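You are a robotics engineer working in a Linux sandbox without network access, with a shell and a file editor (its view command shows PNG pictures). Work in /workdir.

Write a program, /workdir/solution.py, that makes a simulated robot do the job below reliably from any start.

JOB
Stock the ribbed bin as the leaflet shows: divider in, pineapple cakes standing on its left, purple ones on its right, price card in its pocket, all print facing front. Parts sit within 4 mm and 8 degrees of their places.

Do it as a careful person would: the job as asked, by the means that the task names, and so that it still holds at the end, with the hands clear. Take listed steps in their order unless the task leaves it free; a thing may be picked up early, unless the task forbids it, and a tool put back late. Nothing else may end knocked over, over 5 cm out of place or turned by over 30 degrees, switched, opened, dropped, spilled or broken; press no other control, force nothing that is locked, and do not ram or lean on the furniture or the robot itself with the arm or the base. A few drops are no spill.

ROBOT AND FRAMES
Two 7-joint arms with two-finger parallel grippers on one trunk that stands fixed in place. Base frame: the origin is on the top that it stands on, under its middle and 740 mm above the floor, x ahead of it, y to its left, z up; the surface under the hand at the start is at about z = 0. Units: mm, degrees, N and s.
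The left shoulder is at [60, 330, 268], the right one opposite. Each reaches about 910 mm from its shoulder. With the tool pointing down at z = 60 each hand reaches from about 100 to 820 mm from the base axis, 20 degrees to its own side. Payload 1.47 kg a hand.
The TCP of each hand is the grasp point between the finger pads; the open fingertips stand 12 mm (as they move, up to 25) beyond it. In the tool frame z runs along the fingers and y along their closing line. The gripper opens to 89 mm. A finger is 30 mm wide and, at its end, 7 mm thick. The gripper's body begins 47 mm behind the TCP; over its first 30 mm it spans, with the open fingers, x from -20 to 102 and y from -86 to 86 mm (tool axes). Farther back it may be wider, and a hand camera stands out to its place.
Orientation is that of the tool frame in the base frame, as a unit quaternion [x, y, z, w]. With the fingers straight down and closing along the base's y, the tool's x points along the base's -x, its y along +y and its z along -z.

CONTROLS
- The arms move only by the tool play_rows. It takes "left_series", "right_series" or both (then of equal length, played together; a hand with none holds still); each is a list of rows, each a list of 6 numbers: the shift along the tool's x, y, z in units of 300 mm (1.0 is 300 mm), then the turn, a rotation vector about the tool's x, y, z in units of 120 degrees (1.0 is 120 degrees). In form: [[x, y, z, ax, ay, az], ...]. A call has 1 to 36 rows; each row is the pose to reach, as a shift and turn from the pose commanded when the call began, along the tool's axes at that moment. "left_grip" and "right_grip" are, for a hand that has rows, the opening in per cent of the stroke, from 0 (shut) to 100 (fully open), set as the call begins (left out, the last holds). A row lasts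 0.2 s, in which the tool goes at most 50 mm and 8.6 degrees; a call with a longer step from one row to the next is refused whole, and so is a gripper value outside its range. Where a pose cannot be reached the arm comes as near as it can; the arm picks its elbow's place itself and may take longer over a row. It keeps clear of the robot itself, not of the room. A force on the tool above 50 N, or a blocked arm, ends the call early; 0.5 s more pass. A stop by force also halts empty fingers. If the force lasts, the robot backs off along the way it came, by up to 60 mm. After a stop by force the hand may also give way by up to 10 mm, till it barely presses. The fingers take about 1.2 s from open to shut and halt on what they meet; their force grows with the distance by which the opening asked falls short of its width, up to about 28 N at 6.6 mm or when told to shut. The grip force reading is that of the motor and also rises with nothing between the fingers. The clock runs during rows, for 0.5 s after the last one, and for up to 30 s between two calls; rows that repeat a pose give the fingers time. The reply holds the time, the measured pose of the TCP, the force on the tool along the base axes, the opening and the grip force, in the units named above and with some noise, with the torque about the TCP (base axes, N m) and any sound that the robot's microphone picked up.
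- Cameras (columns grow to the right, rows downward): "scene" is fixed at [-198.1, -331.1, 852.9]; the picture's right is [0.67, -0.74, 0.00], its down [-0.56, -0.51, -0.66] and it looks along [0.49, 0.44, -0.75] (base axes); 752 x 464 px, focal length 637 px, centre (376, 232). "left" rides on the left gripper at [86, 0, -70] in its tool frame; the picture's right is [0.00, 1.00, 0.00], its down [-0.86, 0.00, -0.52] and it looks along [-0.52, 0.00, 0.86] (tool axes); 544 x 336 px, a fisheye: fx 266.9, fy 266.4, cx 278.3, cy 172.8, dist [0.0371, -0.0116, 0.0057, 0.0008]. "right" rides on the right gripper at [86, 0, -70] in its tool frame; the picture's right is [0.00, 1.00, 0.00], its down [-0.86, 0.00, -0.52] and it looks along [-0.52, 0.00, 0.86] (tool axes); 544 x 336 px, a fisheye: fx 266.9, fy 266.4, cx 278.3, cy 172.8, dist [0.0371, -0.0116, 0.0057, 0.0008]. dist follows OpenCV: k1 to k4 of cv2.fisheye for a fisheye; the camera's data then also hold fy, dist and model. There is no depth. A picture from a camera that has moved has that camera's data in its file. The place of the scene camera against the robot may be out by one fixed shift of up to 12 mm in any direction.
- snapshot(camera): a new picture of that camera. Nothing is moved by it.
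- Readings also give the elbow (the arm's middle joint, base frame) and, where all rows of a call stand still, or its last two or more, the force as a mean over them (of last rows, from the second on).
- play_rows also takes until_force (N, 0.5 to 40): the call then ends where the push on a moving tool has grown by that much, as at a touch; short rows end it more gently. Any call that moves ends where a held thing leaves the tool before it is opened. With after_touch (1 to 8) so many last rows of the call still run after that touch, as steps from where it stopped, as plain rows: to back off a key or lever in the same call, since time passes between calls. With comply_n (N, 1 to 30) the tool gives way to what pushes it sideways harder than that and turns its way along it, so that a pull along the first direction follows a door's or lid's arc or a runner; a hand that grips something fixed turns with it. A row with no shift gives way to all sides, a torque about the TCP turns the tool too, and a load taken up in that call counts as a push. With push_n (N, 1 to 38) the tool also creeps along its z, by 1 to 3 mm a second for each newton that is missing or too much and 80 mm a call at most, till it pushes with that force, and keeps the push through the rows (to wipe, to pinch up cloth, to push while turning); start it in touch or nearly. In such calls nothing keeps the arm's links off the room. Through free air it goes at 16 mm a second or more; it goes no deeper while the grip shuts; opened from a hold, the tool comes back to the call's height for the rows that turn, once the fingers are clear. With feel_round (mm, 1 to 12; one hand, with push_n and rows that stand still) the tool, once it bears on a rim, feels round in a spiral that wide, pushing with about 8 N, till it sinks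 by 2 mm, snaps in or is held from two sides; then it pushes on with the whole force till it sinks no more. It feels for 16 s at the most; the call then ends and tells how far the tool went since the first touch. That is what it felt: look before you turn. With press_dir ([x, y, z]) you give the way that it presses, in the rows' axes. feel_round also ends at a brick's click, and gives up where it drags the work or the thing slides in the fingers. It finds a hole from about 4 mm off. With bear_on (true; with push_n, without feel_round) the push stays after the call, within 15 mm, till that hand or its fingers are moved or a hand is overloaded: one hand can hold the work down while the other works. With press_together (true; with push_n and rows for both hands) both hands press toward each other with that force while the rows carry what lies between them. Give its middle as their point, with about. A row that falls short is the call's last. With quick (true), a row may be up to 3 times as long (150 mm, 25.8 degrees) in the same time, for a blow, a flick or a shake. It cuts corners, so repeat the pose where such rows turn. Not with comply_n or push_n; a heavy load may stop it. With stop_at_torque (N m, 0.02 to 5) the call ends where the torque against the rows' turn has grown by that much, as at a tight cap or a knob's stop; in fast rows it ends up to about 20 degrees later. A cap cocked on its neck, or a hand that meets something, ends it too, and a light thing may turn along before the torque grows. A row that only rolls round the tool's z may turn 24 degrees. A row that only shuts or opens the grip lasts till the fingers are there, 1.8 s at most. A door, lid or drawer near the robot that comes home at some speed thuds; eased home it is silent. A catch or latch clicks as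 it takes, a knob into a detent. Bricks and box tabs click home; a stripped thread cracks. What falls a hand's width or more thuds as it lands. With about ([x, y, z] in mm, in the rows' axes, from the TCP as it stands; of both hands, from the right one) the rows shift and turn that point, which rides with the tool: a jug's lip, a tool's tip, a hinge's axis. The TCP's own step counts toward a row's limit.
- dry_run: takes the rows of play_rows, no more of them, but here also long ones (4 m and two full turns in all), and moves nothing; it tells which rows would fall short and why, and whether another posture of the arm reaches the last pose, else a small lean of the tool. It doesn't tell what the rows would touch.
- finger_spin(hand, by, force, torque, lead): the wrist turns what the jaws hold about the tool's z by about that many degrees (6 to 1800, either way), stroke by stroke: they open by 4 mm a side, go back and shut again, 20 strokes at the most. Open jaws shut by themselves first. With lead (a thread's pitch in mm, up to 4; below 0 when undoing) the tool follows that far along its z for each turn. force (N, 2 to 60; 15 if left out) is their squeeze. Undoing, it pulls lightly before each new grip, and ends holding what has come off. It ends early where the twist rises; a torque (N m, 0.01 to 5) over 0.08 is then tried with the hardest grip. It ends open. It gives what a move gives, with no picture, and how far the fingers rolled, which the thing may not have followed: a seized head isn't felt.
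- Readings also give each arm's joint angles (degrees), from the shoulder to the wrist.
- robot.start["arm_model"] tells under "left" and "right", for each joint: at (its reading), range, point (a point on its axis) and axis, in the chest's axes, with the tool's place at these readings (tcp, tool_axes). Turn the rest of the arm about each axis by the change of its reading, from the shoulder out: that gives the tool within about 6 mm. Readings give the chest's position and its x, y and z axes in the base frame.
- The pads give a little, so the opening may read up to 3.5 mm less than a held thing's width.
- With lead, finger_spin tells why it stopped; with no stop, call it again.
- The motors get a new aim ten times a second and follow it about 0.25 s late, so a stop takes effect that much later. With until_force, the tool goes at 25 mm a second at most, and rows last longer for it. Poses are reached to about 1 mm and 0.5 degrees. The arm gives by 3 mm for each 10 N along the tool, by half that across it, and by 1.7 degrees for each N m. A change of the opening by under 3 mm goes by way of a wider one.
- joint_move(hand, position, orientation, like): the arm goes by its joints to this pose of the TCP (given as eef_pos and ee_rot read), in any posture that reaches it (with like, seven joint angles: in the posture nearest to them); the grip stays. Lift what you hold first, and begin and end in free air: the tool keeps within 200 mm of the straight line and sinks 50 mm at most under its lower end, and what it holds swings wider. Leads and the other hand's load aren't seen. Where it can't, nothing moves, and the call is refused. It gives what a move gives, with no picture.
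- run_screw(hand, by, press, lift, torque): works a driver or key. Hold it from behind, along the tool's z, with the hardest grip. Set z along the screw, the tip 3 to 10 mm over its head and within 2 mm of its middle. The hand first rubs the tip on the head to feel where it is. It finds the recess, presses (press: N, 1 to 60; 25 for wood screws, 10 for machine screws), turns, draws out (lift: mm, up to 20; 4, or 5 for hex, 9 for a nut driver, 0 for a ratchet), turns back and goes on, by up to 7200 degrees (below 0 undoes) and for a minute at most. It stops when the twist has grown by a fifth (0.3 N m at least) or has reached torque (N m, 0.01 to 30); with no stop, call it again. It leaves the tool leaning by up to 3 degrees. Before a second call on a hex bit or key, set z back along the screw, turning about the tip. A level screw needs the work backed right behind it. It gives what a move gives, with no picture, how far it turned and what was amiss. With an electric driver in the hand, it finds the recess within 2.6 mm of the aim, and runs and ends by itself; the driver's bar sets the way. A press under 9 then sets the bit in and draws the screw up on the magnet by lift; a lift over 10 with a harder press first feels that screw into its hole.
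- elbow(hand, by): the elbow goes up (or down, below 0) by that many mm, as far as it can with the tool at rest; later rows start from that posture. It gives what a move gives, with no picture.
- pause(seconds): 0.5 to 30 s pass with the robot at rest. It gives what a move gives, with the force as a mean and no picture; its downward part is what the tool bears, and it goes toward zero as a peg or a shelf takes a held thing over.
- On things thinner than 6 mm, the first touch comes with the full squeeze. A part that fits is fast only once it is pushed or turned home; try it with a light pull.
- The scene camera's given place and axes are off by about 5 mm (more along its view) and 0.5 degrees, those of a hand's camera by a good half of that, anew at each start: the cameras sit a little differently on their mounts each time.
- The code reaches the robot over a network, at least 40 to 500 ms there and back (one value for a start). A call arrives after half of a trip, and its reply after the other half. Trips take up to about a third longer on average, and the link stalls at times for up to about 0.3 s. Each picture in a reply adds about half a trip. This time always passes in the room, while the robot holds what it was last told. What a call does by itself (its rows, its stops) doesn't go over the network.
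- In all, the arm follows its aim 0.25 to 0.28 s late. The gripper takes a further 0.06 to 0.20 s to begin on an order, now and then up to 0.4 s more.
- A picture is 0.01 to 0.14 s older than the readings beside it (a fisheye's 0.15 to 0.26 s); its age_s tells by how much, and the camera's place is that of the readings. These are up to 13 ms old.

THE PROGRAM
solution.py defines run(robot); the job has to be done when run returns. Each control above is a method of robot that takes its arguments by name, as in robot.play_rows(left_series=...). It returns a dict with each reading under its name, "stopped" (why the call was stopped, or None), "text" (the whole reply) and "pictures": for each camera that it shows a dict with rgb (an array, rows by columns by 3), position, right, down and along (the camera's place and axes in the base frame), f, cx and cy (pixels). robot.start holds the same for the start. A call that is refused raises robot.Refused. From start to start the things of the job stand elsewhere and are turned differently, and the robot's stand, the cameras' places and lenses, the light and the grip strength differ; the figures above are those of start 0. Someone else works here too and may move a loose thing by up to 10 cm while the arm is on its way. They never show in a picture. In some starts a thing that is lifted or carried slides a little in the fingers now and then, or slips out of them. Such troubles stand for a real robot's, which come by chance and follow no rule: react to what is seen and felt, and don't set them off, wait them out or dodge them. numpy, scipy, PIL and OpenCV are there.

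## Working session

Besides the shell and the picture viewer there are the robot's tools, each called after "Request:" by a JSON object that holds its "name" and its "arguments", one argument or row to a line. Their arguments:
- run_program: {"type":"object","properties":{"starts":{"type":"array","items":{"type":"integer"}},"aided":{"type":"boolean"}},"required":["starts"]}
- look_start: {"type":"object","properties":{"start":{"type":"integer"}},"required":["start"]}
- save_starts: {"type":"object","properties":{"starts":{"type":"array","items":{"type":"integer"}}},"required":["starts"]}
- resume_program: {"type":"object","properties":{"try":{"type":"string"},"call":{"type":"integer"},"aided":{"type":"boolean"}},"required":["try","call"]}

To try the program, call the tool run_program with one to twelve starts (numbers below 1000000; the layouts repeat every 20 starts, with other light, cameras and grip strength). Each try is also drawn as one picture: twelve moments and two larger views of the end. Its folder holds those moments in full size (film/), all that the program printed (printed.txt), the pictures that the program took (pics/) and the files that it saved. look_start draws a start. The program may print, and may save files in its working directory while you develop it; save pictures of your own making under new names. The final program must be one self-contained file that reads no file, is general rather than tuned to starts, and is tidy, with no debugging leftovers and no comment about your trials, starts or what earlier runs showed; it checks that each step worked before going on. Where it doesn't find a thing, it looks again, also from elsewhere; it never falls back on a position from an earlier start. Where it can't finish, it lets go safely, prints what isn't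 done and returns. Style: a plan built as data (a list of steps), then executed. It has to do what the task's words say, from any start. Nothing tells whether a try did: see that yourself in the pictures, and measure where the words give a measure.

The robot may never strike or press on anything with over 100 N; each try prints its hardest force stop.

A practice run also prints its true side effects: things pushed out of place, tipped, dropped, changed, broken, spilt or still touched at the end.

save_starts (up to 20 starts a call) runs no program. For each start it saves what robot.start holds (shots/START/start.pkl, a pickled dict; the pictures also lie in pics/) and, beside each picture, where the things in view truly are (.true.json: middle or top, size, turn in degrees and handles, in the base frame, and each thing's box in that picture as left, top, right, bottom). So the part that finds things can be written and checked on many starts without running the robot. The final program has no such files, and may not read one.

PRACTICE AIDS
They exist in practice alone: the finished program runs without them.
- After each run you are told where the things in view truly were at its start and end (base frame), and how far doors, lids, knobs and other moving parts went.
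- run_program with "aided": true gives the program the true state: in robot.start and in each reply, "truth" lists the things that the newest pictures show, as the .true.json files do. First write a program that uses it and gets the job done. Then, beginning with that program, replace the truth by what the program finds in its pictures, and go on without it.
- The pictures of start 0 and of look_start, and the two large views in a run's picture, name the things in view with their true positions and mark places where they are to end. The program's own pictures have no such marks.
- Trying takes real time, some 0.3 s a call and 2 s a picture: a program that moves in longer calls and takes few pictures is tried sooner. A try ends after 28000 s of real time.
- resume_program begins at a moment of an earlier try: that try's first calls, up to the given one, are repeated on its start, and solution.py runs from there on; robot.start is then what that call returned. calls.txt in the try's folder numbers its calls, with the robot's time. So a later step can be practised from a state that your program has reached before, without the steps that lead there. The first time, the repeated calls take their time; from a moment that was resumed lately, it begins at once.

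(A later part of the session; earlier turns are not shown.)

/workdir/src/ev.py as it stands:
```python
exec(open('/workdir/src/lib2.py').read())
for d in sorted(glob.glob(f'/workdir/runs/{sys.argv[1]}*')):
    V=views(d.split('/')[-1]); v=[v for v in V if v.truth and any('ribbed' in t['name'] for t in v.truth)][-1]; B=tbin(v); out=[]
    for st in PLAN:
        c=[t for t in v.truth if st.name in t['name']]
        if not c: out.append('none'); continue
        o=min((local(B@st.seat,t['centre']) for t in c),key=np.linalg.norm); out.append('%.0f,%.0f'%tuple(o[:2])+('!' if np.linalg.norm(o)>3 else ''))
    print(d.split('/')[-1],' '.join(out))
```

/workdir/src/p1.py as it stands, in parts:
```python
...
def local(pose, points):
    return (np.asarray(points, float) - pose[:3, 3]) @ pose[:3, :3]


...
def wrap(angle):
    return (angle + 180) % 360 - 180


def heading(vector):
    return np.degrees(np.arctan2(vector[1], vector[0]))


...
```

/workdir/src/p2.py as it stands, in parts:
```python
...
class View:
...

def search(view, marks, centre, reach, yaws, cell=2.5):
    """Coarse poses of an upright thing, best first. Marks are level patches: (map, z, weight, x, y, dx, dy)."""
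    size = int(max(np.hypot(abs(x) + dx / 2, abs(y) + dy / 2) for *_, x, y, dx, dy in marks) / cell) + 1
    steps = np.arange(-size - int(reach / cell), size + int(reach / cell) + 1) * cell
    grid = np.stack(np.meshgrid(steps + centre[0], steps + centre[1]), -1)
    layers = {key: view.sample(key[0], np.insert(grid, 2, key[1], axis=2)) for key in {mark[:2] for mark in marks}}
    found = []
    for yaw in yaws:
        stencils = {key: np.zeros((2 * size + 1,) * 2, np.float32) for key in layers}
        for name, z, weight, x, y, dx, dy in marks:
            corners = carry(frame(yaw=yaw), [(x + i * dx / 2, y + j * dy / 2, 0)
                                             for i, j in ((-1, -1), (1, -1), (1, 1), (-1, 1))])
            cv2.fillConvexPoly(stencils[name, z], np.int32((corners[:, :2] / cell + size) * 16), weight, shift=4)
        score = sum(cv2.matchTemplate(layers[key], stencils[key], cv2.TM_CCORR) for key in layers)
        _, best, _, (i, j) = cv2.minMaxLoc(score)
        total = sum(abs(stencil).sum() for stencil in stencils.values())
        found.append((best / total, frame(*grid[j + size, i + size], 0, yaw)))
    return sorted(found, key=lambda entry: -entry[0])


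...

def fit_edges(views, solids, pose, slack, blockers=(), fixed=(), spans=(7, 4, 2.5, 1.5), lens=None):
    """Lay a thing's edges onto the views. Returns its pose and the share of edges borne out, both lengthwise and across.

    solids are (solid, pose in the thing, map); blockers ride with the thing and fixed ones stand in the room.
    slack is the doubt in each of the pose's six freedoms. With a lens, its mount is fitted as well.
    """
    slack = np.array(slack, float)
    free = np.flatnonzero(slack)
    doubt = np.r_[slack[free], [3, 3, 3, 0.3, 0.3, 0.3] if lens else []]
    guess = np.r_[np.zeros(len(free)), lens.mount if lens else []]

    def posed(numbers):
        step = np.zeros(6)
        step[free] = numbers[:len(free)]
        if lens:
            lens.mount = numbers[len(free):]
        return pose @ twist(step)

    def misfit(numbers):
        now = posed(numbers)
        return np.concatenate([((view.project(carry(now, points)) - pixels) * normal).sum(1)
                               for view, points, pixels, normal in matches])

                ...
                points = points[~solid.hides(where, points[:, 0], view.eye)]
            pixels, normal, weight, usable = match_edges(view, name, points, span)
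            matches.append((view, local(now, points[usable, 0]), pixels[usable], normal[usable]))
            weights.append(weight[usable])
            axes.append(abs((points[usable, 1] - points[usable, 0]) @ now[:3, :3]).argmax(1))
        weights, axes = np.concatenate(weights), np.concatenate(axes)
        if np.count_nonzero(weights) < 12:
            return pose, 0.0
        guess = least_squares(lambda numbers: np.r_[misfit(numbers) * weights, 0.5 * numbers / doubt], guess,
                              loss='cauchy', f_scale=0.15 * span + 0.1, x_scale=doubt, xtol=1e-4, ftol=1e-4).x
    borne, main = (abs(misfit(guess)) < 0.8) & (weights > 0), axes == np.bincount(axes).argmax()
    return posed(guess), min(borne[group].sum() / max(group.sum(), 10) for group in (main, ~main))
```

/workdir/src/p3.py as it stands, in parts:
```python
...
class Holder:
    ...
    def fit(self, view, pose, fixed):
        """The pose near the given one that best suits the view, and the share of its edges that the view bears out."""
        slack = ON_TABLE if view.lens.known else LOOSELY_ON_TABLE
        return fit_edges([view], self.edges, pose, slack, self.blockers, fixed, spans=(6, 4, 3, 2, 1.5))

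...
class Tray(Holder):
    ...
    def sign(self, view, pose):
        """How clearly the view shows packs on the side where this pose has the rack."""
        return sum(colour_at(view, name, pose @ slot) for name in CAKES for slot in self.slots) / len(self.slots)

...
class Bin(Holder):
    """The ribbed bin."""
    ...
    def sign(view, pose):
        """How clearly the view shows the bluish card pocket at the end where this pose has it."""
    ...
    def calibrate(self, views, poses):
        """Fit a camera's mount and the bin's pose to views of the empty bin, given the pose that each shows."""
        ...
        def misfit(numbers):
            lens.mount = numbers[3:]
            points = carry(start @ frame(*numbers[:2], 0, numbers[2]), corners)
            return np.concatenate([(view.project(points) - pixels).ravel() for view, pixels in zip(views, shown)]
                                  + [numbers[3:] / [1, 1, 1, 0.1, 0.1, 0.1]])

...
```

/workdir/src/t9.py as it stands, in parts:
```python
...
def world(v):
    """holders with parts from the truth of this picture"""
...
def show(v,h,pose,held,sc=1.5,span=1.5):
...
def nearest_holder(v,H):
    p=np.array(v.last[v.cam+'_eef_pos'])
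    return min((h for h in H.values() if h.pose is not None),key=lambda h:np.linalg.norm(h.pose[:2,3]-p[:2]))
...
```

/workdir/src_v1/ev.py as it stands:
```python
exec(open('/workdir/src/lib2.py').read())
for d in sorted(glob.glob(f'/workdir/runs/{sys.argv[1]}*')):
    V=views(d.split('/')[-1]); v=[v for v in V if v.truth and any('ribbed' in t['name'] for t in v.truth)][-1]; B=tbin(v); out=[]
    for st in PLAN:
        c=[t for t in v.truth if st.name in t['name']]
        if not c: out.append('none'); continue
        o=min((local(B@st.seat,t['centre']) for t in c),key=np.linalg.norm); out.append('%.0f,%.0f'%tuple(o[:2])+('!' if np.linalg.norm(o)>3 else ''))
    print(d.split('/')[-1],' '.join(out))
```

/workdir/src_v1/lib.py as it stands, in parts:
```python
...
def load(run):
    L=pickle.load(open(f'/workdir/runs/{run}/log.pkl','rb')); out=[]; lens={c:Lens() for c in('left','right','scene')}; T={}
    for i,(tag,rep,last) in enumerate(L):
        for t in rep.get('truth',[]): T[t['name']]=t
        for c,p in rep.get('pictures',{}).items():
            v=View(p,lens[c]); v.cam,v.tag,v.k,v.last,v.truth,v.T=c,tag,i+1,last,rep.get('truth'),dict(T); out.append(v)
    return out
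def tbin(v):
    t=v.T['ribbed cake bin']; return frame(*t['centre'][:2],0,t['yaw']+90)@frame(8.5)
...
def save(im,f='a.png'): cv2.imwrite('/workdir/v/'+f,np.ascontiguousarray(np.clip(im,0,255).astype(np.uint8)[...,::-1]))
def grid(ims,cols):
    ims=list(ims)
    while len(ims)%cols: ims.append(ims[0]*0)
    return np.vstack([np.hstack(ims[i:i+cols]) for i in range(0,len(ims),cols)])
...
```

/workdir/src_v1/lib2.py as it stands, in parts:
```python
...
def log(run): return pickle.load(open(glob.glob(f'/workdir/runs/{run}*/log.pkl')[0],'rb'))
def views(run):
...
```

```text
truly, at the end (base frame, mm): ribbed cake bin middle [359.0, 5.0, 53.0], turned -84.0 degrees; bin divider middle [363.0, 5.0, 48.0], turned -84.0 degrees; sleeved price card middle [385.0, -345.0, 37.0], turned -180.0 degrees; purple yam cake pack middle [462.0, -39.0, 41.0], turned -84.0 degrees; pineapple cake pack middle [406.0, 63.0, 41.0], turned -84.0 degrees; pineapple cake pack middle [363.0, 59.0, 41.0], turned -84.0 degrees; purple yam cake pack middle [416.0, -44.0, 41.0], turned -84.0 degrees; pineapple cake pack middle [450.0, 68.0, 41.0], turned -84.0 degrees; purple yam cake pack middle [296.0, -245.0, 45.0], turned 90.0 degrees; pineapple cake pack middle [319.0, 55.0, 41.0], turned -84.0 degrees; purple yam cake pack middle [384.0, -245.0, 45.0], turned -90.0 degrees; pineapple cake pack middle [274.0, 52.0, 41.0], turned -83.0 degrees; purple yam cake pack middle [523.0, -256.0, 40.0], turned -71.0 degrees; blue cake tray middle [385.0, -280.0, 23.0], turned -90.0 degrees; brown cake tray middle [377.0, 251.0, 23.0], turned -90.0 degrees
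s.
    stock blue tray [384.8, -281.0, 0.0, 0.8]: pu'(-88,35.0|1.6) pu(0,35.0|1.9) ca(1,-65.0|2.4)
    stock bin [367.0, 4.6, 0.0, 6.8]: pi(-44,54.0|2.1) pi(-88,55.8|2.5) pi(88,54.0|2.0) pu(44,-54.0|1.8) pi(0,54.0|3.6) pi(44,54.0|1.7) pu(88,-54.0|1.2) di(-4,0.0|0.0)
    stock brown tray [376.3, 251.5, 0.0, 180.0]: 
Stopped: lost: purple. Not done: purple cake in slot 3 from the front; purple cake in slot 2 from the front; purple cake in slot 1 from the front; price card in its pocket
calls 231
=============================================================================================================================================================================================================================================================================================================================================================================================================================================================================================================================================================================================================================================================================================================================================================================================================================================================================================================================================================================================================================================================================================================================================================================================================================================================================================================================================================================================================================================================================================================================================================================================================================================================================================================================================================================================================================================================================================================================================================================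===================================================================================================

start 403: the program ran to its end; ended at 453 s after 286 calls; force stops 0; side effects: none; picture: runs/018_start403/film.png
truly, at the start (base frame, mm): ribbed cake bin middle [317.0, 119.0, 53.0], turned -94.0 degrees; bin divider middle [335.0, 476.0, 52.0], turned -90.0 degrees; sleeved price card middle [335.0, -195.0, 37.0], turned -180.0 degrees; purple yam cake pack middle [247.0, 375.0, 45.0], turned -90.0 degrees; pineapple cake pack middle [291.0, 375.0, 45.0], turned -90.0 degrees; pineapple cake pack middle [335.0, 375.0, 45.0], turned 90.0 degrees; purple yam cake pack middle [379.0, 375.0, 45.0], turned -90.0 degrees; pineapple cake pack middle [423.0, 375.0, 45.0], turned -90.0 degrees; purple yam cake pack middle [247.0, -95.0, 45.0], turned 90.0 degrees; pineapple cake pack middle [291.0, -95.0, 45.0], turned -90.0 degrees; purple yam cake pack middle [335.0, -95.0, 45.0], turned -90.0 degrees; pineapple cake pack middle [379.0, -95.0, 45.0], turned -90.0 degrees; purple yam cake pack middle [423.0, -95.0, 45.0], turned -90.0 degrees; cake display leaflet middle [582.0, 125.0, 133.0], turned -90.0 degrees; blue cake tray middle [335.0, -130.0, 23.0], turned -90.0 degrees; brown cake tray middle [335.0, 410.0, 23.0], turned -90.0 degrees
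truly, at the end (base frame, mm): ribbed cake bin middle [320.0, 118.0, 53.0], turned -94.0 degrees; bin divider middle [325.0, 117.0, 48.0], turned -94.0 degrees; sleeved price card middle [189.0, 126.0, 65.0], turned -94.0 degrees; purple yam cake pack middle [237.0, 69.0, 41.0], turned -94.0 degrees; pineapple cake pack middle [289.0, 173.0, 41.0], turned -94.0 degrees; pineapple cake pack middle [333.0, 171.0, 41.0], turned -94.0 degrees; purple yam cake pack middle [282.0, 65.0, 41.0], turned -94.0 degrees; pineapple cake pack middle [245.0, 178.0, 41.0], turned -94.0 degrees; purple yam cake pack middle [369.0, 60.0, 41.0], turned -94.0 degrees; pineapple cake pack middle [420.0, 164.0, 41.0], turned -94.0 degrees; purple yam cake pack middle [326.0, 64.0, 41.0], turned -94.0 degrees; pineapple cake pack middle [377.0, 169.0, 41.0], turned -94.0 degrees; purple yam cake pack middle [413.0, 58.0, 41.0], turned -94.0 degrees; brown cake tray middle [335.0, 410.0, 23.0], turned -90.0 degrees; blue cake tray middle [335.0, -130.0, 23.0], turned -90.0 degrees
 slot 2 from the front
    pick purple [247.3, 374.9, 45.0, 0.1] left 90 0 -> True gap 30.3 t=393
Done: purple cake in slot 1 from the front
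    pick card [335.5, -195.4, 37.0, -90.1] right -90 0 -> True gap 1.6 t=425
    stock bin [328.0, 116.6, 0.0, -4.2]: pu(44,-54.0|1.9) pi(88,54.0|1.8) pu(0,-54.0|2.8) pi(44,55.5|2.2) pu(88,-54.0|1.7) ca(-139,0.0|1.6) pi(-88,54.0|2.3) pu(-44,-54.0|2.1) pi(0,54.0|3.1) pi(-44,54.0|2.0) pu(-88,-54.0|2.1) di(-4,0.0|0.0)
Done: price card in its pocket
calls 287
================================================================================================================================================================================================================================================================================================================================================================================================================================================================================================================================================================================================================================================================================================================================================================================================================================================================================================================================================================================================================================================================================================================================================================================================================================================================================================================================================================================================================================================================================================================================================================================================================================================================================================================================================================================================================================================================================================================================================================================================================================================================================

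start 404: the program ran to its end; ended at 472 s after 283 calls; force stops 0; side effects: none; picture: runs/018_start404/film.png
truly, at the start (base frame, mm): ribbed cake bin middle [351.0, 138.0, 53.0], turned -99.0 degrees; bin divider middle [371.0, 493.0, 52.0], turned -87.0 degrees; sleeved price card middle [374.0, -194.0, 37.0], turned 179.0 degrees; purple yam cake pack middle [288.0, 388.0, 45.0], turned -87.0 degrees; pineapple cake pack middle [332.0, 390.0, 45.0], turned -87.0 degrees; pineapple cake pack middle [376.0, 393.0, 45.0], turned 93.0 degrees; purple yam cake pack middle [420.0, 395.0, 45.0], turned -87.0 degrees; pineapple cake pack middle [464.0, 397.0, 45.0], turned -87.0 degrees; purple yam cake pack middle [287.0, -93.0, 45.0], turned 89.0 degrees; pineapple cake pack middle [331.0, -93.0, 45.0], turned -91.0 degrees; purple yam cake pack middle [375.0, -94.0, 45.0], turned -91.0 degrees; pineapple cake pack middle [419.0, -95.0, 45.0], turned -91.0 degrees; purple yam cake pack middle [463.0, -95.0, 45.0], turned -91.0 degrees; blue cake tray middle [375.0, -129.0, 23.0], turned -91.0 degrees; cake display leaflet middle [626.0, 140.0, 133.0], turned -90.0 degrees; brown cake tray middle [374.0, 428.0, 23.0], turned -87.0 degrees
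truly, at the end (base frame, mm): ribbed cake bin middle [351.0, 138.0, 53.0], turned -99.0 degrees; bin divider middle [356.0, 138.0, 48.0], turned -99.0 degrees; sleeved price card middle [222.0, 159.0, 65.0], turned -99.0 degrees; purple yam cake pack middle [309.0, 90.0, 41.0], turned -99.0 degrees; pineapple cake pack middle [369.0, 190.0, 41.0], turned -99.0 degrees; pineapple cake pack middle [282.0, 204.0, 41.0], turned -99.0 degrees; purple yam cake pack middle [264.0, 98.0, 41.0], turned -98.0 degrees; pineapple cake pack middle [326.0, 198.0, 41.0], turned -99.0 degrees; purple yam cake pack middle [352.0, 85.0, 41.0], turned -99.0 degrees; pineapple cake pack middle [413.0, 183.0, 41.0], turned -99.0 degrees; purple yam cake pack middle [396.0, 76.0, 41.0], turned -99.0 degrees; pineapple cake pack middle [455.0, 175.0, 41.0], turned -100.0 degrees; purple yam cake pack middle [439.0, 70.0, 41.0], turned -99.0 degrees; brown cake tray middle [374.0, 428.0, 23.0], turned -87.0 degrees; blue cake tray middle [375.0, -129.0, 23.0], turned -91.0 degrees
 slot 2 from the front
    pick purple [420.0, 395.1, 45.0, 3.4] left 90 0 -> True gap 30.3 t=408
Done: purple cake in slot 1 from the front
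    pick card [373.8, -193.1, 37.0, -90.7] right -90 0 -> True gap 1.9 t=443
    stock bin [359.8, 137.1, 0.0, -9.2]: pu(0,-52.5|2.0) pi(44,54.0|1.4) pu(44,-54.0|1.4) pi(88,54.0|1.6) pu(88,-54.0|0.6) ca(-139,0.0|1.6) pi(-44,54.0|2.2) pu(-88,-54.0|2.5) pi(-88,54.0|3.1) pi(0,54.0|2.1) pu(-44,-54.0|1.9) di(-4,0.0|0.0)
Done: price card in its pocket
calls 284
================================================================================================================================================================================================================================================================================================================================================================================================================================================================================================================================================================================================================================================================================================================================================================================================================================================================================================================================================================================================================================================================================================================================================================================================================================================================================================================================================================================================================================================================================================================================================================================================================================================================================================================================================================================================================================================================================================================================================================================================================================================================================

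start 405: the program ran to its end; ended at 464 s after 278 calls; force stops 0; side effects: none; picture: runs/018_start405/film.png
truly, at the start (base frame, mm): ribbed cake bin middle [284.0, 152.0, 53.0], turned -101.0 degrees; bin divider middle [335.0, 476.0, 52.0], turned -90.0 degrees; sleeved price card middle [335.0, -195.0, 37.0], turned -180.0 degrees; purple yam cake pack middle [247.0, 375.0, 45.0], turned -90.0 degrees; pineapple cake pack middle [291.0, 375.0, 45.0], turned -90.0 degrees; pineapple cake pack middle [335.0, 375.0, 45.0], turned 90.0 degrees; purple yam cake pack middle [379.0, 375.0, 45.0], turned -90.0 degrees; pineapple cake pack middle [423.0, 375.0, 45.0], turned -90.0 degrees; purple yam cake pack middle [247.0, -95.0, 45.0], turned 90.0 degrees; pineapple cake pack middle [291.0, -95.0, 45.0], turned -90.0 degrees; purple yam cake pack middle [335.0, -95.0, 45.0], turned -90.0 degrees; pineapple cake pack middle [379.0, -95.0, 45.0], turned -90.0 degrees; purple yam cake pack middle [423.0, -95.0, 45.0], turned -90.0 degrees; cake display leaflet middle [582.0, 154.0, 133.0], turned -91.0 degrees; brown cake tray middle [335.0, 410.0, 23.0], turned -90.0 degrees; blue cake tray middle [335.0, -130.0, 23.0], turned -90.0 degrees
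truly, at the end (base frame, mm): ribbed cake bin middle [284.0, 152.0, 53.0], turned -101.0 degrees; bin divider middle [289.0, 151.0, 48.0], turned -101.0 degrees; sleeved price card middle [155.0, 177.0, 65.0], turned -101.0 degrees; purple yam cake pack middle [240.0, 105.0, 41.0], turned -101.0 degrees; pineapple cake pack middle [304.0, 202.0, 41.0], turned -101.0 degrees; pineapple cake pack middle [217.0, 220.0, 41.0], turned -101.0 degrees; purple yam cake pack middle [197.0, 113.0, 41.0], turned -101.0 degrees; pineapple cake pack middle [260.0, 211.0, 41.0], turned -101.0 degrees; purple yam cake pack middle [370.0, 80.0, 41.0], turned -101.0 degrees; pineapple cake pack middle [390.0, 187.0, 41.0], turned -101.0 degrees; purple yam cake pack middle [326.0, 89.0, 41.0], turned -101.0 degrees; pineapple cake pack middle [344.0, 195.0, 41.0], turned -101.0 degrees; purple yam cake pack middle [283.0, 98.0, 41.0], turned -101.0 degrees; brown cake tray middle [335.0, 410.0, 23.0], turned -90.0 degrees; blue cake tray middle [335.0, -129.0, 23.0], turned -90.0 degrees
 slot 2 from the front
    pick purple [378.6, 375.5, 45.0, -0.2] left 90 0 -> True gap 30.1 t=404
Done: purple cake in slot 1 from the front
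    pick card [334.9, -195.1, 37.0, -90.3] left 90 0 -> True gap 1.5 t=434
    stock bin [292.0, 150.7, 0.0, -11.4]: pu(88,-54.0|2.2) pi(88,55.5|1.5) pu(44,-54.0|2.0) pi(44,54.0|2.0) pu(0,-54.0|2.7) ca(-139,0.0|1.7) pi(-44,54.0|2.0) pu(-88,-54.0|2.1) pi(-88,54.0|2.9) pi(0,54.0|2.2) pu(-44,-54.0|1.5) di(-4,0.0|0.0)
Done: price card in its pocket
calls 279
================================================================================================================================================================================================================================================================================================================================================================================================================================================================================================================================================================================================================================================================================================================================================================================================================================================================================================================================================================================================================================================================================================================================================================================================================================================================================================================================================================================================================================================================================================================================================================================================================================================================================================================================================================================================================================================================================================================================================================================================================================================================================

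start 406: the program ran to its end; ended at 517 s after 284 calls; force stops 0; side effects: none; picture: runs/018_start406/film.png
truly, at the start (base frame, mm): ribbed cake bin middle [347.0, 150.0, 53.0], turned -82.0 degrees; bin divider middle [377.0, 486.0, 52.0], turned -90.0 degrees; sleeved price card middle [376.0, -190.0, 37.0], turned 178.0 degrees; purple yam cake pack middle [288.0, 385.0, 45.0], turned -90.0 degrees; pineapple cake pack middle [332.0, 385.0, 45.0], turned -90.0 degrees; pineapple cake pack middle [376.0, 385.0, 45.0], turned 90.0 degrees; purple yam cake pack middle [420.0, 385.0, 45.0], turned -90.0 degrees; pineapple cake pack middle [464.0, 385.0, 45.0], turned -90.0 degrees; purple yam cake pack middle [291.0, -87.0, 45.0], turned 88.0 degrees; pineapple cake pack middle [335.0, -89.0, 45.0], turned -92.0 degrees; purple yam cake pack middle [379.0, -90.0, 45.0], turned -92.0 degrees; pineapple cake pack middle [423.0, -91.0, 45.0], turned -92.0 degrees; purple yam cake pack middle [467.0, -93.0, 45.0], turned -92.0 degrees; brown cake tray middle [376.0, 420.0, 23.0], turned -90.0 degrees; cake display leaflet middle [634.0, 130.0, 133.0], turned -89.0 degrees; blue cake tray middle [378.0, -125.0, 23.0], turned -92.0 degrees
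truly, at the end (base frame, mm): ribbed cake bin middle [348.0, 150.0, 53.0], turned -82.0 degrees; bin divider middle [353.0, 151.0, 48.0], turned -82.0 degrees; sleeved price card middle [219.0, 131.0, 65.0], turned -81.0 degrees; purple yam cake pack middle [409.0, 104.0, 41.0], turned -82.0 degrees; pineapple cake pack middle [306.0, 197.0, 41.0], turned -82.0 degrees; pineapple cake pack middle [350.0, 205.0, 41.0], turned -82.0 degrees; purple yam cake pack middle [322.0, 92.0, 41.0], turned -82.0 degrees; pineapple cake pack middle [262.0, 193.0, 41.0], turned -82.0 degrees; purple yam cake pack middle [452.0, 109.0, 41.0], turned -82.0 degrees; pineapple cake pack middle [437.0, 218.0, 41.0], turned -82.0 degrees; purple yam cake pack middle [366.0, 98.0, 41.0], turned -82.0 degrees; pineapple cake pack middle [393.0, 211.0, 41.0], turned -82.0 degrees; purple yam cake pack middle [277.0, 86.0, 41.0], turned -81.0 degrees; brown cake tray middle [376.0, 420.0, 23.0], turned -90.0 degrees; blue cake tray middle [377.0, -124.0, 23.0], turned -91.0 degrees
lot 2 from the front
    pick purple [465.2, -93.7, 45.0, -0.5] right -90 0 -> True gap 29.8 t=450
Done: purple cake in slot 1 from the front
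    pick card [374.6, -189.0, 37.0, -90.5] right -90 0 -> True gap 1.6 t=484
    stock bin [356.0, 148.8, 0.0, 9.6]: pu(88,-54.0|1.1) pi(88,54.0|1.5) pu(0,-54.0|2.4) pi(44,54.0|1.6) pu(-88,-54.0|1.8) ca(-139,0.0|1.8) pi(-88,54.0|2.3) pu(-44,-54.0|1.7) pi(0,54.0|3.2) pi(-44,54.0|2.1) pu(44,-54.0|1.3) di(-4,0.0|0.0)
Done: price card in its pocket
calls 285
================================================================================================================================================================================================================================================================================================================================================================================================================================================================================================================================================================================================================================================================================================================================================================================================================================================================================================================================================================================================================================================================================================================================================================================================================================================================================================================================================================================================================================================================================================================================================================================================================================================================================================================================================================================================================================================================================================================================================================================================================================================================================

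start 407: the program ran to its end; ended at 518 s after 300 calls; force stops 0; side effects: none; picture: runs/018_start407/film.png
truly, at the start (base frame, mm): ribbed cake bin middle [333.0, 115.0, 53.0], turned -99.0 degrees; bin divider middle [385.0, 426.0, 52.0], turned -90.0 degrees; sleeved price card middle [385.0, -245.0, 37.0], turned -180.0 degrees; purple yam cake pack middle [297.0, 325.0, 45.0], turned -90.0 degrees; pineapple cake pack middle [341.0, 325.0, 45.0], turned -90.0 degrees; pineapple cake pack middle [385.0, 325.0, 45.0], turned 90.0 degrees; purple yam cake pack middle [429.0, 325.0, 45.0], turned -90.0 degrees; pineapple cake pack middle [473.0, 325.0, 45.0], turned -90.0 degrees; purple yam cake pack middle [297.0, -145.0, 45.0], turned 90.0 degrees; pineapple cake pack middle [341.0, -145.0, 45.0], turned -90.0 degrees; purple yam cake pack middle [385.0, -145.0, 45.0], turned -90.0 degrees; pineapple cake pack middle [429.0, -145.0, 45.0], turned -90.0 degrees; purple yam cake pack middle [473.0, -145.0, 45.0], turned -90.0 degrees; blue cake tray middle [385.0, -180.0, 23.0], turned -90.0 degrees; cake display leaflet middle [631.0, 101.0, 133.0], turned -91.0 degrees; brown cake tray middle [385.0, 360.0, 23.0], turned -90.0 degrees
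truly, at the end (base frame, mm): ribbed cake bin middle [333.0, 115.0, 53.0], turned -99.0 degrees; bin divider middle [338.0, 114.0, 48.0], turned -99.0 degrees; sleeved price card middle [204.0, 135.0, 65.0], turned -98.0 degrees; purple yam cake pack middle [291.0, 66.0, 41.0], turned -99.0 degrees; pineapple cake pack middle [308.0, 173.0, 41.0], turned -99.0 degrees; pineapple cake pack middle [264.0, 180.0, 41.0], turned -99.0 degrees; purple yam cake pack middle [247.0, 73.0, 41.0], turned -99.0 degrees; pineapple cake pack middle [351.0, 166.0, 41.0], turned -99.0 degrees; purple yam cake pack middle [421.0, 48.0, 41.0], turned -98.0 degrees; pineapple cake pack middle [394.0, 160.0, 41.0], turned -99.0 degrees; purple yam cake pack middle [378.0, 53.0, 41.0], turned -98.0 degrees; pineapple cake pack middle [437.0, 154.0, 41.0], turned -99.0 degrees; purple yam cake pack middle [334.0, 60.0, 41.0], turned -98.0 degrees; brown cake tray middle [385.0, 360.0, 23.0], turned -90.0 degrees; blue cake tray middle [384.0, -178.0, 23.0], turned -90.0 degrees
1, 325.3, 45.0, 0.1] left 90 0 -> True gap 30.1 t=429
Done: purple cake in slot 1 from the front
    pick card [385.1, -243.1, 37.0, -88.5] right -90 0 -> True gap 1.6 t=464
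    LOST SIGHT of bin
    LOST SIGHT of bin
    stock bin [341.1, 111.7, 0.0, -7.2]: pu(88,-54.0|1.1) pi(44,54.0|1.6) pu(44,-54.0|1.9) pi(88,55.5|2.0) pu(0,-54.0|1.8) ca(-139,0.0|1.7) pi(0,54.0|2.4) pu(-88,-54.0|2.3) pi(-88,54.0|3.2) pi(-44,54.0|2.0) pu(-44,-54.0|2.1) di(-4,0.0|0.0)
Done: price card in its pocket
calls 301
================================================================================================================================================================================================================================================================================================================================================================================================================================================================================================================================================================================================================================================================================================================================================================================================================================================================================================================================================================================================================================================================================================================================================================================================================================================================================================================================================================================================================================================================================================================================================================================================================================================================================================================================================================================================================================================================================================================================================================================================================================================================================

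start 408: the program ran to its end; ended at 511 s after 286 calls; force stops 0; side effects: none; picture: runs/018_start408/film.png
truly, at the start (base frame, mm): ribbed cake bin middle [331.0, 164.0, 53.0], turned -95.0 degrees; bin divider middle [370.0, 529.0, 52.0], turned -86.0 degrees; sleeved price card middle [385.0, -145.0, 37.0], turned -180.0 degrees; purple yam cake pack middle [289.0, 422.0, 45.0], turned -86.0 degrees; pineapple cake pack middle [332.0, 425.0, 45.0], turned -86.0 degrees; pineapple cake pack middle [376.0, 428.0, 45.0], turned 94.0 degrees; purple yam cake pack middle [420.0, 431.0, 45.0], turned -86.0 degrees; pineapple cake pack middle [464.0, 434.0, 45.0], turned -86.0 degrees; purple yam cake pack middle [297.0, -45.0, 45.0], turned 90.0 degrees; pineapple cake pack middle [341.0, -45.0, 45.0], turned -90.0 degrees; purple yam cake pack middle [385.0, -45.0, 45.0], turned -90.0 degrees; pineapple cake pack middle [429.0, -45.0, 45.0], turned -90.0 degrees; purple yam cake pack middle [473.0, -45.0, 45.0], turned -90.0 degrees; brown cake tray middle [374.0, 463.0, 23.0], turned -86.0 degrees; blue cake tray middle [385.0, -80.0, 23.0], turned -90.0 degrees; cake display leaflet middle [626.0, 190.0, 133.0], turned -90.0 degrees
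truly, at the end (base frame, mm): ribbed cake bin middle [336.0, 165.0, 53.0], turned -96.0 degrees; bin divider middle [341.0, 164.0, 48.0], turned -95.0 degrees; sleeved price card middle [205.0, 177.0, 65.0], turned -95.0 degrees; purple yam cake pack middle [340.0, 109.0, 41.0], turned -96.0 degrees; pineapple cake pack middle [307.0, 221.0, 41.0], turned -96.0 degrees; pineapple cake pack middle [350.0, 217.0, 41.0], turned -96.0 degrees; purple yam cake pack middle [295.0, 114.0, 41.0], turned -96.0 degrees; pineapple cake pack middle [261.0, 226.0, 41.0], turned -95.0 degrees; purple yam cake pack middle [428.0, 102.0, 41.0], turned -96.0 degrees; pineapple cake pack middle [438.0, 208.0, 41.0], turned -96.0 degrees; purple yam cake pack middle [384.0, 106.0, 41.0], turned -96.0 degrees; pineapple cake pack middle [394.0, 213.0, 41.0], turned -96.0 degrees; purple yam cake pack middle [250.0, 118.0, 41.0], turned -95.0 degrees; brown cake tray middle [374.0, 463.0, 23.0], turned -86.0 degrees
 slot 2 from the front
    pick purple [472.9, -45.2, 45.0, 0.2] left 90 0 -> True gap 29.8 t=441
Done: purple cake in slot 1 from the front
    pick card [385.1, -144.5, 37.0, -89.9] right -90 0 -> True gap 1.8 t=479
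    stock bin [344.5, 163.8, 0.0, -5.4]: pu(88,-54.0|1.7) pi(88,54.0|1.8) pu(44,-54.0|1.9) pi(44,54.0|2.2) pu(-88,-54.0|1.8) ca(-139,0.0|1.7) pi(-88,54.0|2.4) pu(-44,-54.0|1.6) pi(0,54.0|3.6) pi(-44,54.0|1.9) pu(0,-55.8|2.0) di(-4,0.0|0.0)
Done: price card in its pocket
calls 287
================================================================================================================================================================================================================================================================================================================================================================================================================================================================================================================================================================================================================================================================================================================================================================================================================================================================================================================================================================================================================================================================================================================================================================================================================================================================================================================================================================================================================================================================================================================================================================================================================================================================================================================================================================================================================================================================================================================================================================================================================================================================================

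start 409: the program ran to its end; ended at 558 s after 339 calls; force stops 0; side effects: none; picture: runs/018_start409/film.png
truly, at the start (base frame, mm): ribbed cake bin middle [294.0, 181.0, 53.0], turned -77.0 degrees; bin divider middle [323.0, 527.0, 52.0], turned -89.0 degrees; sleeved price card middle [335.0, -145.0, 37.0], turned -180.0 degrees; purple yam cake pack middle [237.0, 424.0, 45.0], turned -89.0 degrees; pineapple cake pack middle [281.0, 425.0, 45.0], turned -89.0 degrees; pineapple cake pack middle [325.0, 427.0, 45.0], turned 91.0 degrees; purple yam cake pack middle [369.0, 428.0, 45.0], turned -89.0 degrees; pineapple cake pack middle [413.0, 429.0, 45.0], turned -89.0 degrees; purple yam cake pack middle [247.0, -45.0, 45.0], turned 90.0 degrees; pineapple cake pack middle [291.0, -45.0, 45.0], turned -90.0 degrees; purple yam cake pack middle [335.0, -45.0, 45.0], turned -90.0 degrees; pineapple cake pack middle [379.0, -45.0, 45.0], turned -90.0 degrees; purple yam cake pack middle [423.0, -45.0, 45.0], turned -90.0 degrees; brown cake tray middle [325.0, 462.0, 23.0], turned -89.0 degrees; cake display leaflet middle [576.0, 190.0, 133.0], turned -90.0 degrees; blue cake tray middle [335.0, -80.0, 23.0], turned -90.0 degrees
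truly, at the end (base frame, mm): ribbed cake bin middle [294.0, 182.0, 53.0], turned -77.0 degrees; bin divider middle [300.0, 183.0, 48.0], turned -77.0 degrees; sleeved price card middle [167.0, 153.0, 65.0], turned -78.0 degrees; purple yam cake pack middle [359.0, 141.0, 41.0], turned -78.0 degrees; pineapple cake pack middle [249.0, 228.0, 41.0], turned -77.0 degrees; pineapple cake pack middle [292.0, 237.0, 41.0], turned -77.0 degrees; purple yam cake pack middle [315.0, 131.0, 41.0], turned -78.0 degrees; pineapple cake pack middle [335.0, 247.0, 41.0], turned -77.0 degrees; purple yam cake pack middle [402.0, 152.0, 41.0], turned -77.0 degrees; pineapple cake pack middle [377.0, 256.0, 41.0], turned -77.0 degrees; purple yam cake pack middle [273.0, 122.0, 41.0], turned -78.0 degrees; pineapple cake pack middle [204.0, 218.0, 41.0], turned -78.0 degrees; purple yam cake pack middle [228.0, 112.0, 41.0], turned -78.0 degrees; brown cake tray middle [324.0, 461.0, 23.0], turned -89.0 degrees
3.7, -144.9, 37.0, -89.0] right 90 0 -> True gap 1.4 t=427
    stock blue tray [334.3, -81.0, 0.0, 1.2]: ca(1,-65.0|2.3)
    pick card [335.1, -144.7, 37.0, -90.5] left 90 0 -> True gap 1.6 t=519
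    LOST SIGHT of bin
    stock bin [302.3, 184.3, 0.0, 12.3]: pu(88,-54.0|1.9) pi(88,54.0|1.8) pu(-44,-54.0|2.4) pi(-88,54.0|2.1) pu(-88,-54.0|1.8) ca(-139,0.0|2.9) pi(44,54.0|2.0) pu(0,-54.0|2.1) pi(0,54.0|3.4) pi(-44,54.0|1.8) pu(44,-54.0|1.7) di(-4,0.0|0.0)
Done: price card in its pocket
calls 340
================================================================================================================================================================================================================================================================================================================================================================================================================================================================================================================================================================================================================================================================================================================================================================================================================================================================================================================================================================================================================================================================================================================================================================================================================================================================================================================================================================================================================================================================================================================================================================================================================================================================================================================================================================================================================================================================================================================================================================================================================================================================================
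```

```bash
cd /workdir/src; python ev.py 018; for s in 400 401 402 403 404 405 406 407 408 409; do echo "== $s"; grep -v '^====' ../runs/018_start$s/printed.txt | grep -v -e '^Done' -e ' cal ' -e 'stock' -e '-> True' -e 'measure .* True' -e 'another posture' -e '^calls' | cut -c1-200; done
```

```text
018_start400 -0,-1 0,-3! 1,1 1,-2 1,1 1,1 -0,-0 1,-0 -1,-0 1,1 -1,0 -1,1
018_start401 0,-0 0,-0 1,1 2,1 1,0 -0,-1 2,0 1,0 1,2 1,-1 2,-1 185,-314!
018_start402 -0,1 1,-1 0,-1 1,-1 1,-0 -0,2 1,-1 -1,-1 43,-1! 87,-1! 131,-1! 120,-351!
018_start403 -1,-1 0,-1 1,1 1,-0 1,-1 0,1 0,1 0,-0 1,1 1,-2 0,-1 -0,-1
018_start404 1,-0 0,-1 2,0 1,0 1,1 1,0 1,1 2,-0 1,2 2,0 -0,1 0,1
018_start405 -0,-1 1,1 -2,-0 2,-1 1,-1 1,-0 2,-0 1,0 1,1 1,-1 2,-1 -1,-0
018_start406 0,-1 1,1 1,0 1,0 0,-2 0,1 1,-1 2,-0 2,0 2,0 0,1 0,-1
018_start407 -0,-1 0,1 1,-0 1,-1 2,-1 1,-1 1,2 2,-0 1,-0 2,-1 1,-1 0,-0
018_start408 -0,-1 0,-1 0,-0 -0,-1 1,-1 -1,-1 2,1 1,0 1,-1 0,-1 -1,-2 -1,-2
018_start409 -0,-2 1,-1 2,0 2,0 2,1 -0,1 2,0 2,-1 0,-0 2,0 -1,1 1,0
== 400
== 401
   #117 place.rise.move t=168 at [333.1, 404.8, 196.7] STOP stopped in row 10 (left hand): the held thing left the tool; the comma []
The pineapple slipped out of the fingers.
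Stopped: the card can be neither placed nor put back. Not done: price card in its pocket
== 402
   #206 place.rise.move t=324 at [472.3, -244.5, 196.8] STOP stopped in row 10 (right hand): the held thing left the tool; the comm []
The purple slipped out of the fingers.
Stopped: lost: purple. Not done: purple cake in slot 3 from the front; purple cake in slot 2 from the front; purple cake in slot 1 from the front; price card in its pocket
== 403
== 404
== 405
== 406
== 407
    LOST SIGHT of bin
    LOST SIGHT of bin
== 408
== 409
    LOST SIGHT of bin
```

```bash
cd /workdir/src; cat > calls.py <<'EOF'
exec(open('/workdir/src/lib2.py').read())
L=log(sys.argv[1]); a,b=int(sys.argv[2]),int(sys.argv[3])
for k,(name,tag,kw,r) in list(enumerate(L))[a:b]:
    h=kw.get('hand') or kw.get('camera') or ('left' if 'left_series' in kw else 'right')
    if name=='snapshot': print(k,tag,'snap',h); continue
    if 'refused' in r or name=='dry_run': print(k,tag,name,(r.get('refused') or r['text'])[:100]); continue
    R=Rotation.from_quat(r[h+'_ee_rot']).as_matrix()
    print(k,tag[-28:],h[0],'t%.0f'%r['time'],r[h+'_eef_pos'],'yaw %.0f'%(wrap(heading(R[:,1])-90)),'F',r[h+'_wrist_force'],'gap',r[h+'_finger_gap'],(r['stopped'] or '')[11:75],[l[:70] for l in r['text'].split('\n') if 'sound' in l or 'heard' in l] or '')
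EOF
python calls.py 018_start401 264 300
```

```text
264 place.travel l t390 [272.3, 80.0, 196.8] yaw 85 F [-0.4, -0.5, -0.7] gap 29.9  
265 place.look.move l t391 [272.6, 80.5, 196.9] yaw 85 F [1.4, -0.1, -0.7] gap 29.9  
266 place.look snap left
267 place.move l t393 [272.4, 80.8, 189.0] yaw 85 F [-0.1, -0.7, -0.9] gap 29.9  
268 place.move l t399 [272.2, 80.5, 70.1] yaw 85 F [0.1, 0.2, 0.4] gap 29.9 row 26 (left hand): the force on the tool changed by as much as  
269 place.grip.move l t400 [272.2, 80.5, 70.1] yaw 85 F [-0.5, -0.5, -0.1] gap 33.8  
270 place.rise.move l t402 [273.2, 79.6, 184.7] yaw 85 F [-0.4, 0.2, 0.7] gap 33.8  
271 look.move l t403 [273.2, 79.7, 184.5] yaw 85 F [0.8, 1.0, 0.9] gap 33.8  
272 look snap left
273 use.rise.move l t405 [273.2, 79.7, 184.5] yaw 85 F [0.2, -0.9, 0.6] gap 33.8  
274 use.travel l t407 [310.0, 560.2, 270.2] yaw -140 F [-0.3, -0.3, -0.7] gap 33.8  
275 g.pick.travel r t410 [366.6, -191.9, 186.0] yaw -178 F [-1.0, -0.1, 0.3] gap 34.1  
276 g.pick.look.move r t412 [366.8, -192.1, 184.9] yaw -178 F [0.4, -0.7, 0.5] gap 17.8  
277 g.pick.look snap right
278 g.pick.can_reach dry_run every row is in reach
279 g.pick.can_reach dry_run every row is in reach
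280 g.pick.move r t414 [362.0, -194.9, 105.0] yaw -178 F [-0.8, 0.2, 0.4] gap 17.8  
281 g.pick.move r t416 [362.5, -193.8, 65.2] yaw -178 F [-0.2, 0.3, 0.8] gap 17.8  
282 g.pick.grip.move r t418 [362.4, -195.2, 65.2] yaw -179 F [-0.2, -2.5, 0.8] gap 1.7  
283 place.rise.move r t420 [362.3, -193.4, 185.6] yaw -178 F [-0.9, 0.5, -0.6] gap 1.7  
284 place.travel r t423 [224.7, 116.8, 184.7] yaw -95 F [-0.5, 0.1, 0.2] gap 1.7  
285 place.look.move r t425 [224.2, 117.7, 185.0] yaw -95 F [0.0, -0.5, -0.3] gap 1.7  
286 place.look snap right
287 place.move r t426 [223.7, 118.5, 176.8] yaw -93 F [1.1, -0.4, 0.0] gap 1.7  
288 place.move r t430 [225.1, 118.1, 112.0] yaw -93 F [1.6, -0.6, -0.1] gap 1.7 row 16 (right hand): the force on the tool changed by as much as 
289 place.rise.move r t432 [224.5, 119.1, 184.7] yaw -93 F [0.6, 0.4, 0.3] gap 1.7  
290 place.travel r t433 [224.2, 118.4, 185.3] yaw -93 F [-0.6, 0.2, -0.3] gap 1.7  
291 place.look.move r t434 [224.1, 118.3, 185.1] yaw -93 F [0.2, -0.9, -0.5] gap 1.7  
292 place.look snap right
293 place.move r t435 [224.5, 118.7, 177.3] yaw -93 F [0.3, 0.8, -0.3] gap 1.7  
294 place.move r t438 [223.8, 117.1, 121.5] yaw -93 F [0.1, -0.4, 0.3] gap 1.7 row 13 (right hand): the force on the tool changed by as much as 
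295 place.rise.move r t440 [223.8, 117.9, 183.4] yaw -93 F [0.6, -0.4, -0.2] gap 1.7  
296 place.travel r t441 [223.7, 118.2, 184.5] yaw -93 F [-0.9, -0.5, -0.3] gap 1.7  
297 place.look.move r t442 [223.7, 118.1, 184.5] yaw -93 F [0.6, -0.1, -0.4] gap 1.7  
298 place.look snap right
299 place.move r t444 [224.7, 117.6, 177.4] yaw -93 F [0.0, -0.2, 0.1] gap 1.7  
```

```bash
cd /workdir/src; cat > t14.py <<'EOF'
exec(open('/workdir/src/t9.py').read().split("if __name__")[0])
ims=[]
for a in sys.argv[1:]:
    run,k=a.split(':'); v=[v for v in views(run) if v.k==int(k)][0]
    H,parts,held=world(v); h=nearest_holder(v,H); p,s=h.fit(v,h.pose,held); print(a,h.name,round(s,2),err(h.pose,p),np.round(v.lens.mount,1))
    ims.append(show(v,h,p,held))
save(grid(ims,2))
EOF
python t14.py 018_start401:277 018_start401:286 018_start401:292 018_start407:275 ; python t9.py 018 | tail -3;  python t14.py 018_start401:277 018_start401:286 018_start401:292 018_start407:275 >/dev/null
```

```text
018_start401:277 blue tray 0.64 [-2.2  1.8  1.8] [-4.5  1.3  4.8 -0.2  0.7 -1.8]
018_start401:286 bin 0.51 [-1.6  5.1  2. ] [-4.5  1.3  4.8 -0.2  0.7 -1.8]
018_start401:292 bin 0.62 [-1.3  4.7  2. ] [-4.5  1.3  4.8 -0.2  0.7 -1.8]
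Still running in the background as job /tmp/bash_jobs.1000/d5aa04d3a9ba (pid 4297).Traceback (most recent call last):
  File "/workdir/src/t14.py", line 4, in <module>
    run,k=a.split(':'); v=[v for v in views(run) if v.k==int(k)][0]
                          ~~~~~~~~~~~~~~~~~~~~~~~~~~~~~~~~~~~~~~^^^
IndexError: list index out of range
```

```bash
J=/tmp/bash_jobs.1000/d5aa04d3a9ba; ls $J; cat $J/rc 2>/dev/null; cat $J/stdout | tail -8; ps aux | grep -c '[p]ython t'; free -m | head -2; cd /workdir/runs; for s in 018_*; do echo $s; grep ' cal ' $s/printed.txt; done
```

```text
pid
rc
stderr
stdout
waiter
1
018_start401:277 blue tray 0.64 [-2.2  1.8  1.8] [-4.5  1.3  4.8 -0.2  0.7 -1.8]
018_start401:286 bin 0.51 [-1.6  5.1  2. ] [-4.5  1.3  4.8 -0.2  0.7 -1.8]
018_start401:292 bin 0.62 [-1.3  4.7  2. ] [-4.5  1.3  4.8 -0.2  0.7 -1.8]
0
               total        used        free      shared  buff/cache   available
Mem:            3984         280        3793          13          68        3703
018_start400
    cal 3 0.83 [268.8, 109.2, 0.0, -8.5] [-0.5, -0.2, -4.4, -0.2, 0.1, -0.2]
    cal 3 0.83 [269.2, 109.4, 0.0, -8.9] [1.5, 2.0, -1.4, -0.0, 0.2, 0.0]
018_start401
    cal 3 0.82 [366.0, 126.4, 0.0, -3.1] [-4.5, 1.3, 4.8, -0.2, 0.7, -1.8]
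    cal 3 0.81 [364.2, 126.8, 0.0, -4.9] [2.1, 1.9, 7.4, -0.2, -0.1, -0.1]
018_start402
    cal 3 0.81 [367.6, 5.9, 0.0, 6.9] [-0.2, 0.8, -1.5, -0.0, 0.2, -0.7]
    cal 3 0.83 [366.6, 5.6, 0.0, 6.3] [-0.4, 1.4, -3.9, -0.1, 0.2, 0.2]
018_start403
    cal 3 0.79 [325.8, 118.2, 0.0, -4.4] [0.3, 4.7, 2.6, 0.1, 0.0, -0.2]
    cal 3 0.85 [326.3, 118.3, 0.0, -4.2] [0.3, -0.2, -4.4, -0.3, 0.2, -0.1]
018_start404
    cal 3 0.76 [359.3, 137.0, 0.0, -9.4] [-1.4, 0.5, -1.0, -0.1, 0.1, -0.2]
    cal 3 0.77 [358.8, 136.3, 0.0, -8.8] [0.5, 3.3, 0.5, -0.3, 0.2, -0.4]
018_start405
    cal 3 0.83 [291.9, 150.8, 0.0, -11.1] [-0.7, -0.6, -1.2, 0.1, -0.0, -0.2]
    cal 3 0.77 [292.1, 150.7, 0.0, -11.3] [0.0, 2.5, -3.9, 0.0, 0.1, -0.0]
018_start406
    cal 3 0.79 [355.5, 150.6, 0.0, 9.5] [1.9, 1.0, -0.4, -0.0, 0.5, -1.2]
    cal 3 0.82 [355.2, 151.3, 0.0, 8.1] [3.7, 0.9, 2.8, 0.1, 0.3, -0.0]
018_start407
    cal 3 0.78 [342.2, 113.6, 0.0, -7.4] [0.5, 0.1, 1.5, 0.2, 0.6, -1.4]
    cal 3 0.73 [340.7, 113.6, 0.0, -8.8] [-4.4, 0.5, -1.8, -0.1, 0.0, 0.1]
018_start408
    cal 3 0.85 [340.3, 163.7, 0.0, -5.3] [-0.3, -3.9, 6.6, 0.1, -0.2, -0.0]
    cal 3 0.82 [339.6, 163.6, 0.0, -5.2] [0.2, 0.6, 1.6, -0.2, 0.2, 0.1]
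018_start409
    cal 3 0.80 [302.6, 183.6, 0.0, 14.2] [0.6, 3.3, 3.9, 0.1, 0.6, -1.3]
    cal 3 0.82 [301.9, 183.5, 0.0, 12.6] [0.7, 1.5, 3.0, 0.1, -0.2, 0.2]
```

```bash
cd /workdir/src; python - <<'EOF'
def sub(f,a,b):
    s=open(f).read(); assert s.count(a)==1,(f,a,s.count(a)); open(f,'w').write(s.replace(a,b))
sub('p2.py',"""    doubt = np.r_[slack[free], [3, 3, 3, 0.3, 0.3, 0.3] if lens else []]
""","""    doubt = np.r_[slack[free], MOUNT_DOUBT if lens else []]
""")
sub('p2.py',"""        guess = least_squares(lambda numbers: np.r_[misfit(numbers) * weights, 0.5 * numbers / doubt], guess,
                              loss='cauchy', f_scale=0.15 * span + 0.1, x_scale=doubt, xtol=1e-4, ftol=1e-4).x
""","""        guess = least_squares(lambda numbers: np.r_[tame(misfit(numbers) * weights, 0.15 * span + 0.1), 0.5 * numbers / doubt],
                              guess, x_scale=doubt, xtol=1e-4, ftol=1e-4).x
""")
sub('p2.py',"""def fit_edges(""",'''def tame(misfit, scale):
    """Misfits, shrunk where they exceed the scale so that stray matches count for little."""
    return np.sign(misfit) * scale * np.sqrt(np.log1p((misfit / scale) ** 2))


def fit_edges(''')
sub('p2.py',"""def search(view""","""MOUNT_DOUBT = (1, 1, 1.5, 0.05, 0.05, 0.05)


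def search(view""")
sub('p3.py',"[numbers[3:] / [1, 1, 1, 0.1, 0.1, 0.1]]","[numbers[3:] / MOUNT_DOUBT]")
EOF
cat > t15.py <<'EOF'
exec(open('/workdir/src/t9.py').read().split("if __name__")[0])
VAR={'weak':(3,3,3,.3,.3,.3),'mid':(1,1,1.5,.05,.05,.05),'firm':(.7,.7,1,.03,.03,.02),'hard':(.7,.7,1,.01,.01,.005)}
R={k:[] for k in VAR}; M={k:[] for k in VAR}
for d in sorted(glob.glob(f'/workdir/runs/{sys.argv[1]}*'))[int(sys.argv[2])::2]:
    run=d.split('/')[-1]; V=views(run); mounts={}
    for cam in('right','left'):
        C=[v for v in V if v.cam==cam and 'calibrate' in v.tag][-3:]; B=Bin([]); lens=C[0].lens; lens.mount=(0,)*6; lens.known=False
        poses=[B.fit(v,tbin(v),())[0] for v in C]
        for k,D in VAR.items():
            MOUNT_DOUBT=D; B.calibrate(C,poses); mounts[k,cam]=lens.mount; M[k].append([*lens.mount,*err(tbin(C[0]),B.pose)])
    W=[v for v in V if v.tag.split('.')[-2:] in (['pick','look'],['place','look'])]; del V
    while W:
        v=W.pop(); H,parts,held=world(v); h=nearest_holder(v,H); tcp=np.array(v.last[v.cam+'_eef_pos']); q=local(h.pose,tcp)
        for k in VAR:
            v.lens.mount=mounts[k,v.cam]; p,s=h.fit(v,h.pose,held); R[k].append([h.name=='bin',*(local(p,tcp)-q)[:2],err(h.pose,p)[2],s])
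pickle.dump((R,M),open(f'/tmp/cal{sys.argv[2]}.pkl','wb'))
EOF
cat > t15b.py <<'EOF'
import pickle,numpy as np
A=[pickle.load(open(f'/tmp/cal{i}.pkl','rb')) for i in(0,1)]
for k in A[0][0]:
    r=np.array(A[0][0][k]+A[1][0][k]); m=np.array(A[0][1][k]+A[1][1][k])
    print(k,'mount rms',np.sqrt((m**2).mean(0)).round(2))
    for b in(1,0): e=r[r[:,0]==b,1:]; print('   ','bin ' if b else 'tray',len(e),'mean',e.mean(0).round(2),'sd',e.std(0).round(2),'max',abs(e).max(0)[:3].round(1),'min share',e[:,3].min().round(2))
EOF
export OMP_NUM_THREADS=1; time (timeout 500 python t15.py 018 0 & timeout 500 python t15.py 018 1; wait); python t15b.py
```

```text
weak mount rms [1.81 2.02 3.5  0.15 0.16 0.19 0.5  0.42 0.32]
    bin  126 mean [0.3  0.18 0.06 0.71] sd [0.47 0.54 0.39 0.12] max [1.7 1.9 0.9] min share 0.41
    tray 124 mean [0.1  0.14 0.04 0.78] sd [0.65 0.61 0.28 0.09] max [1.5 1.6 0.6] min share 0.5
mid mount rms [2.96 3.09 4.21 0.06 0.06 0.02 0.64 0.4  0.3 ]
    bin  126 mean [ 0.29  0.09 -0.07  0.68] sd [1.05 1.75 0.38 0.14] max [3.8 5.8 1. ] min share 0.22
    tray 124 mean [ 0.    0.43 -0.08  0.76] sd [1.29 1.58 0.26 0.11] max [5.  5.3 0.7] min share 0.31
firm mount rms [3.54 3.48 4.15 0.04 0.04 0.   0.63 0.39 0.29]
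    bin  126 mean [ 0.3   0.03 -0.07  0.68] sd [1.57 2.2  0.39 0.14] max [5.4 6.9 1. ] min share 0.19
    tray 124 mean [-0.04  0.48 -0.07  0.75] sd [1.63 1.92 0.26 0.12] max [5.3 6.6 0.7] min share 0.17
hard mount rms [3.1  3.68 3.72 0.   0.   0.   0.6  1.15 0.29]
    bin  126 mean [ 0.18  0.19 -0.06  0.68] sd [1.51 2.42 0.38 0.14] max [4.9 7.5 1. ] min share 0.17
    tray 124 mean [-0.06  0.3  -0.08  0.74] sd [1.6  2.15 0.28 0.11] max [5.8 6.6 1.2] min share 0.44
real	0m39.256s
user	1m9.382s
sys	0m1.327s
```

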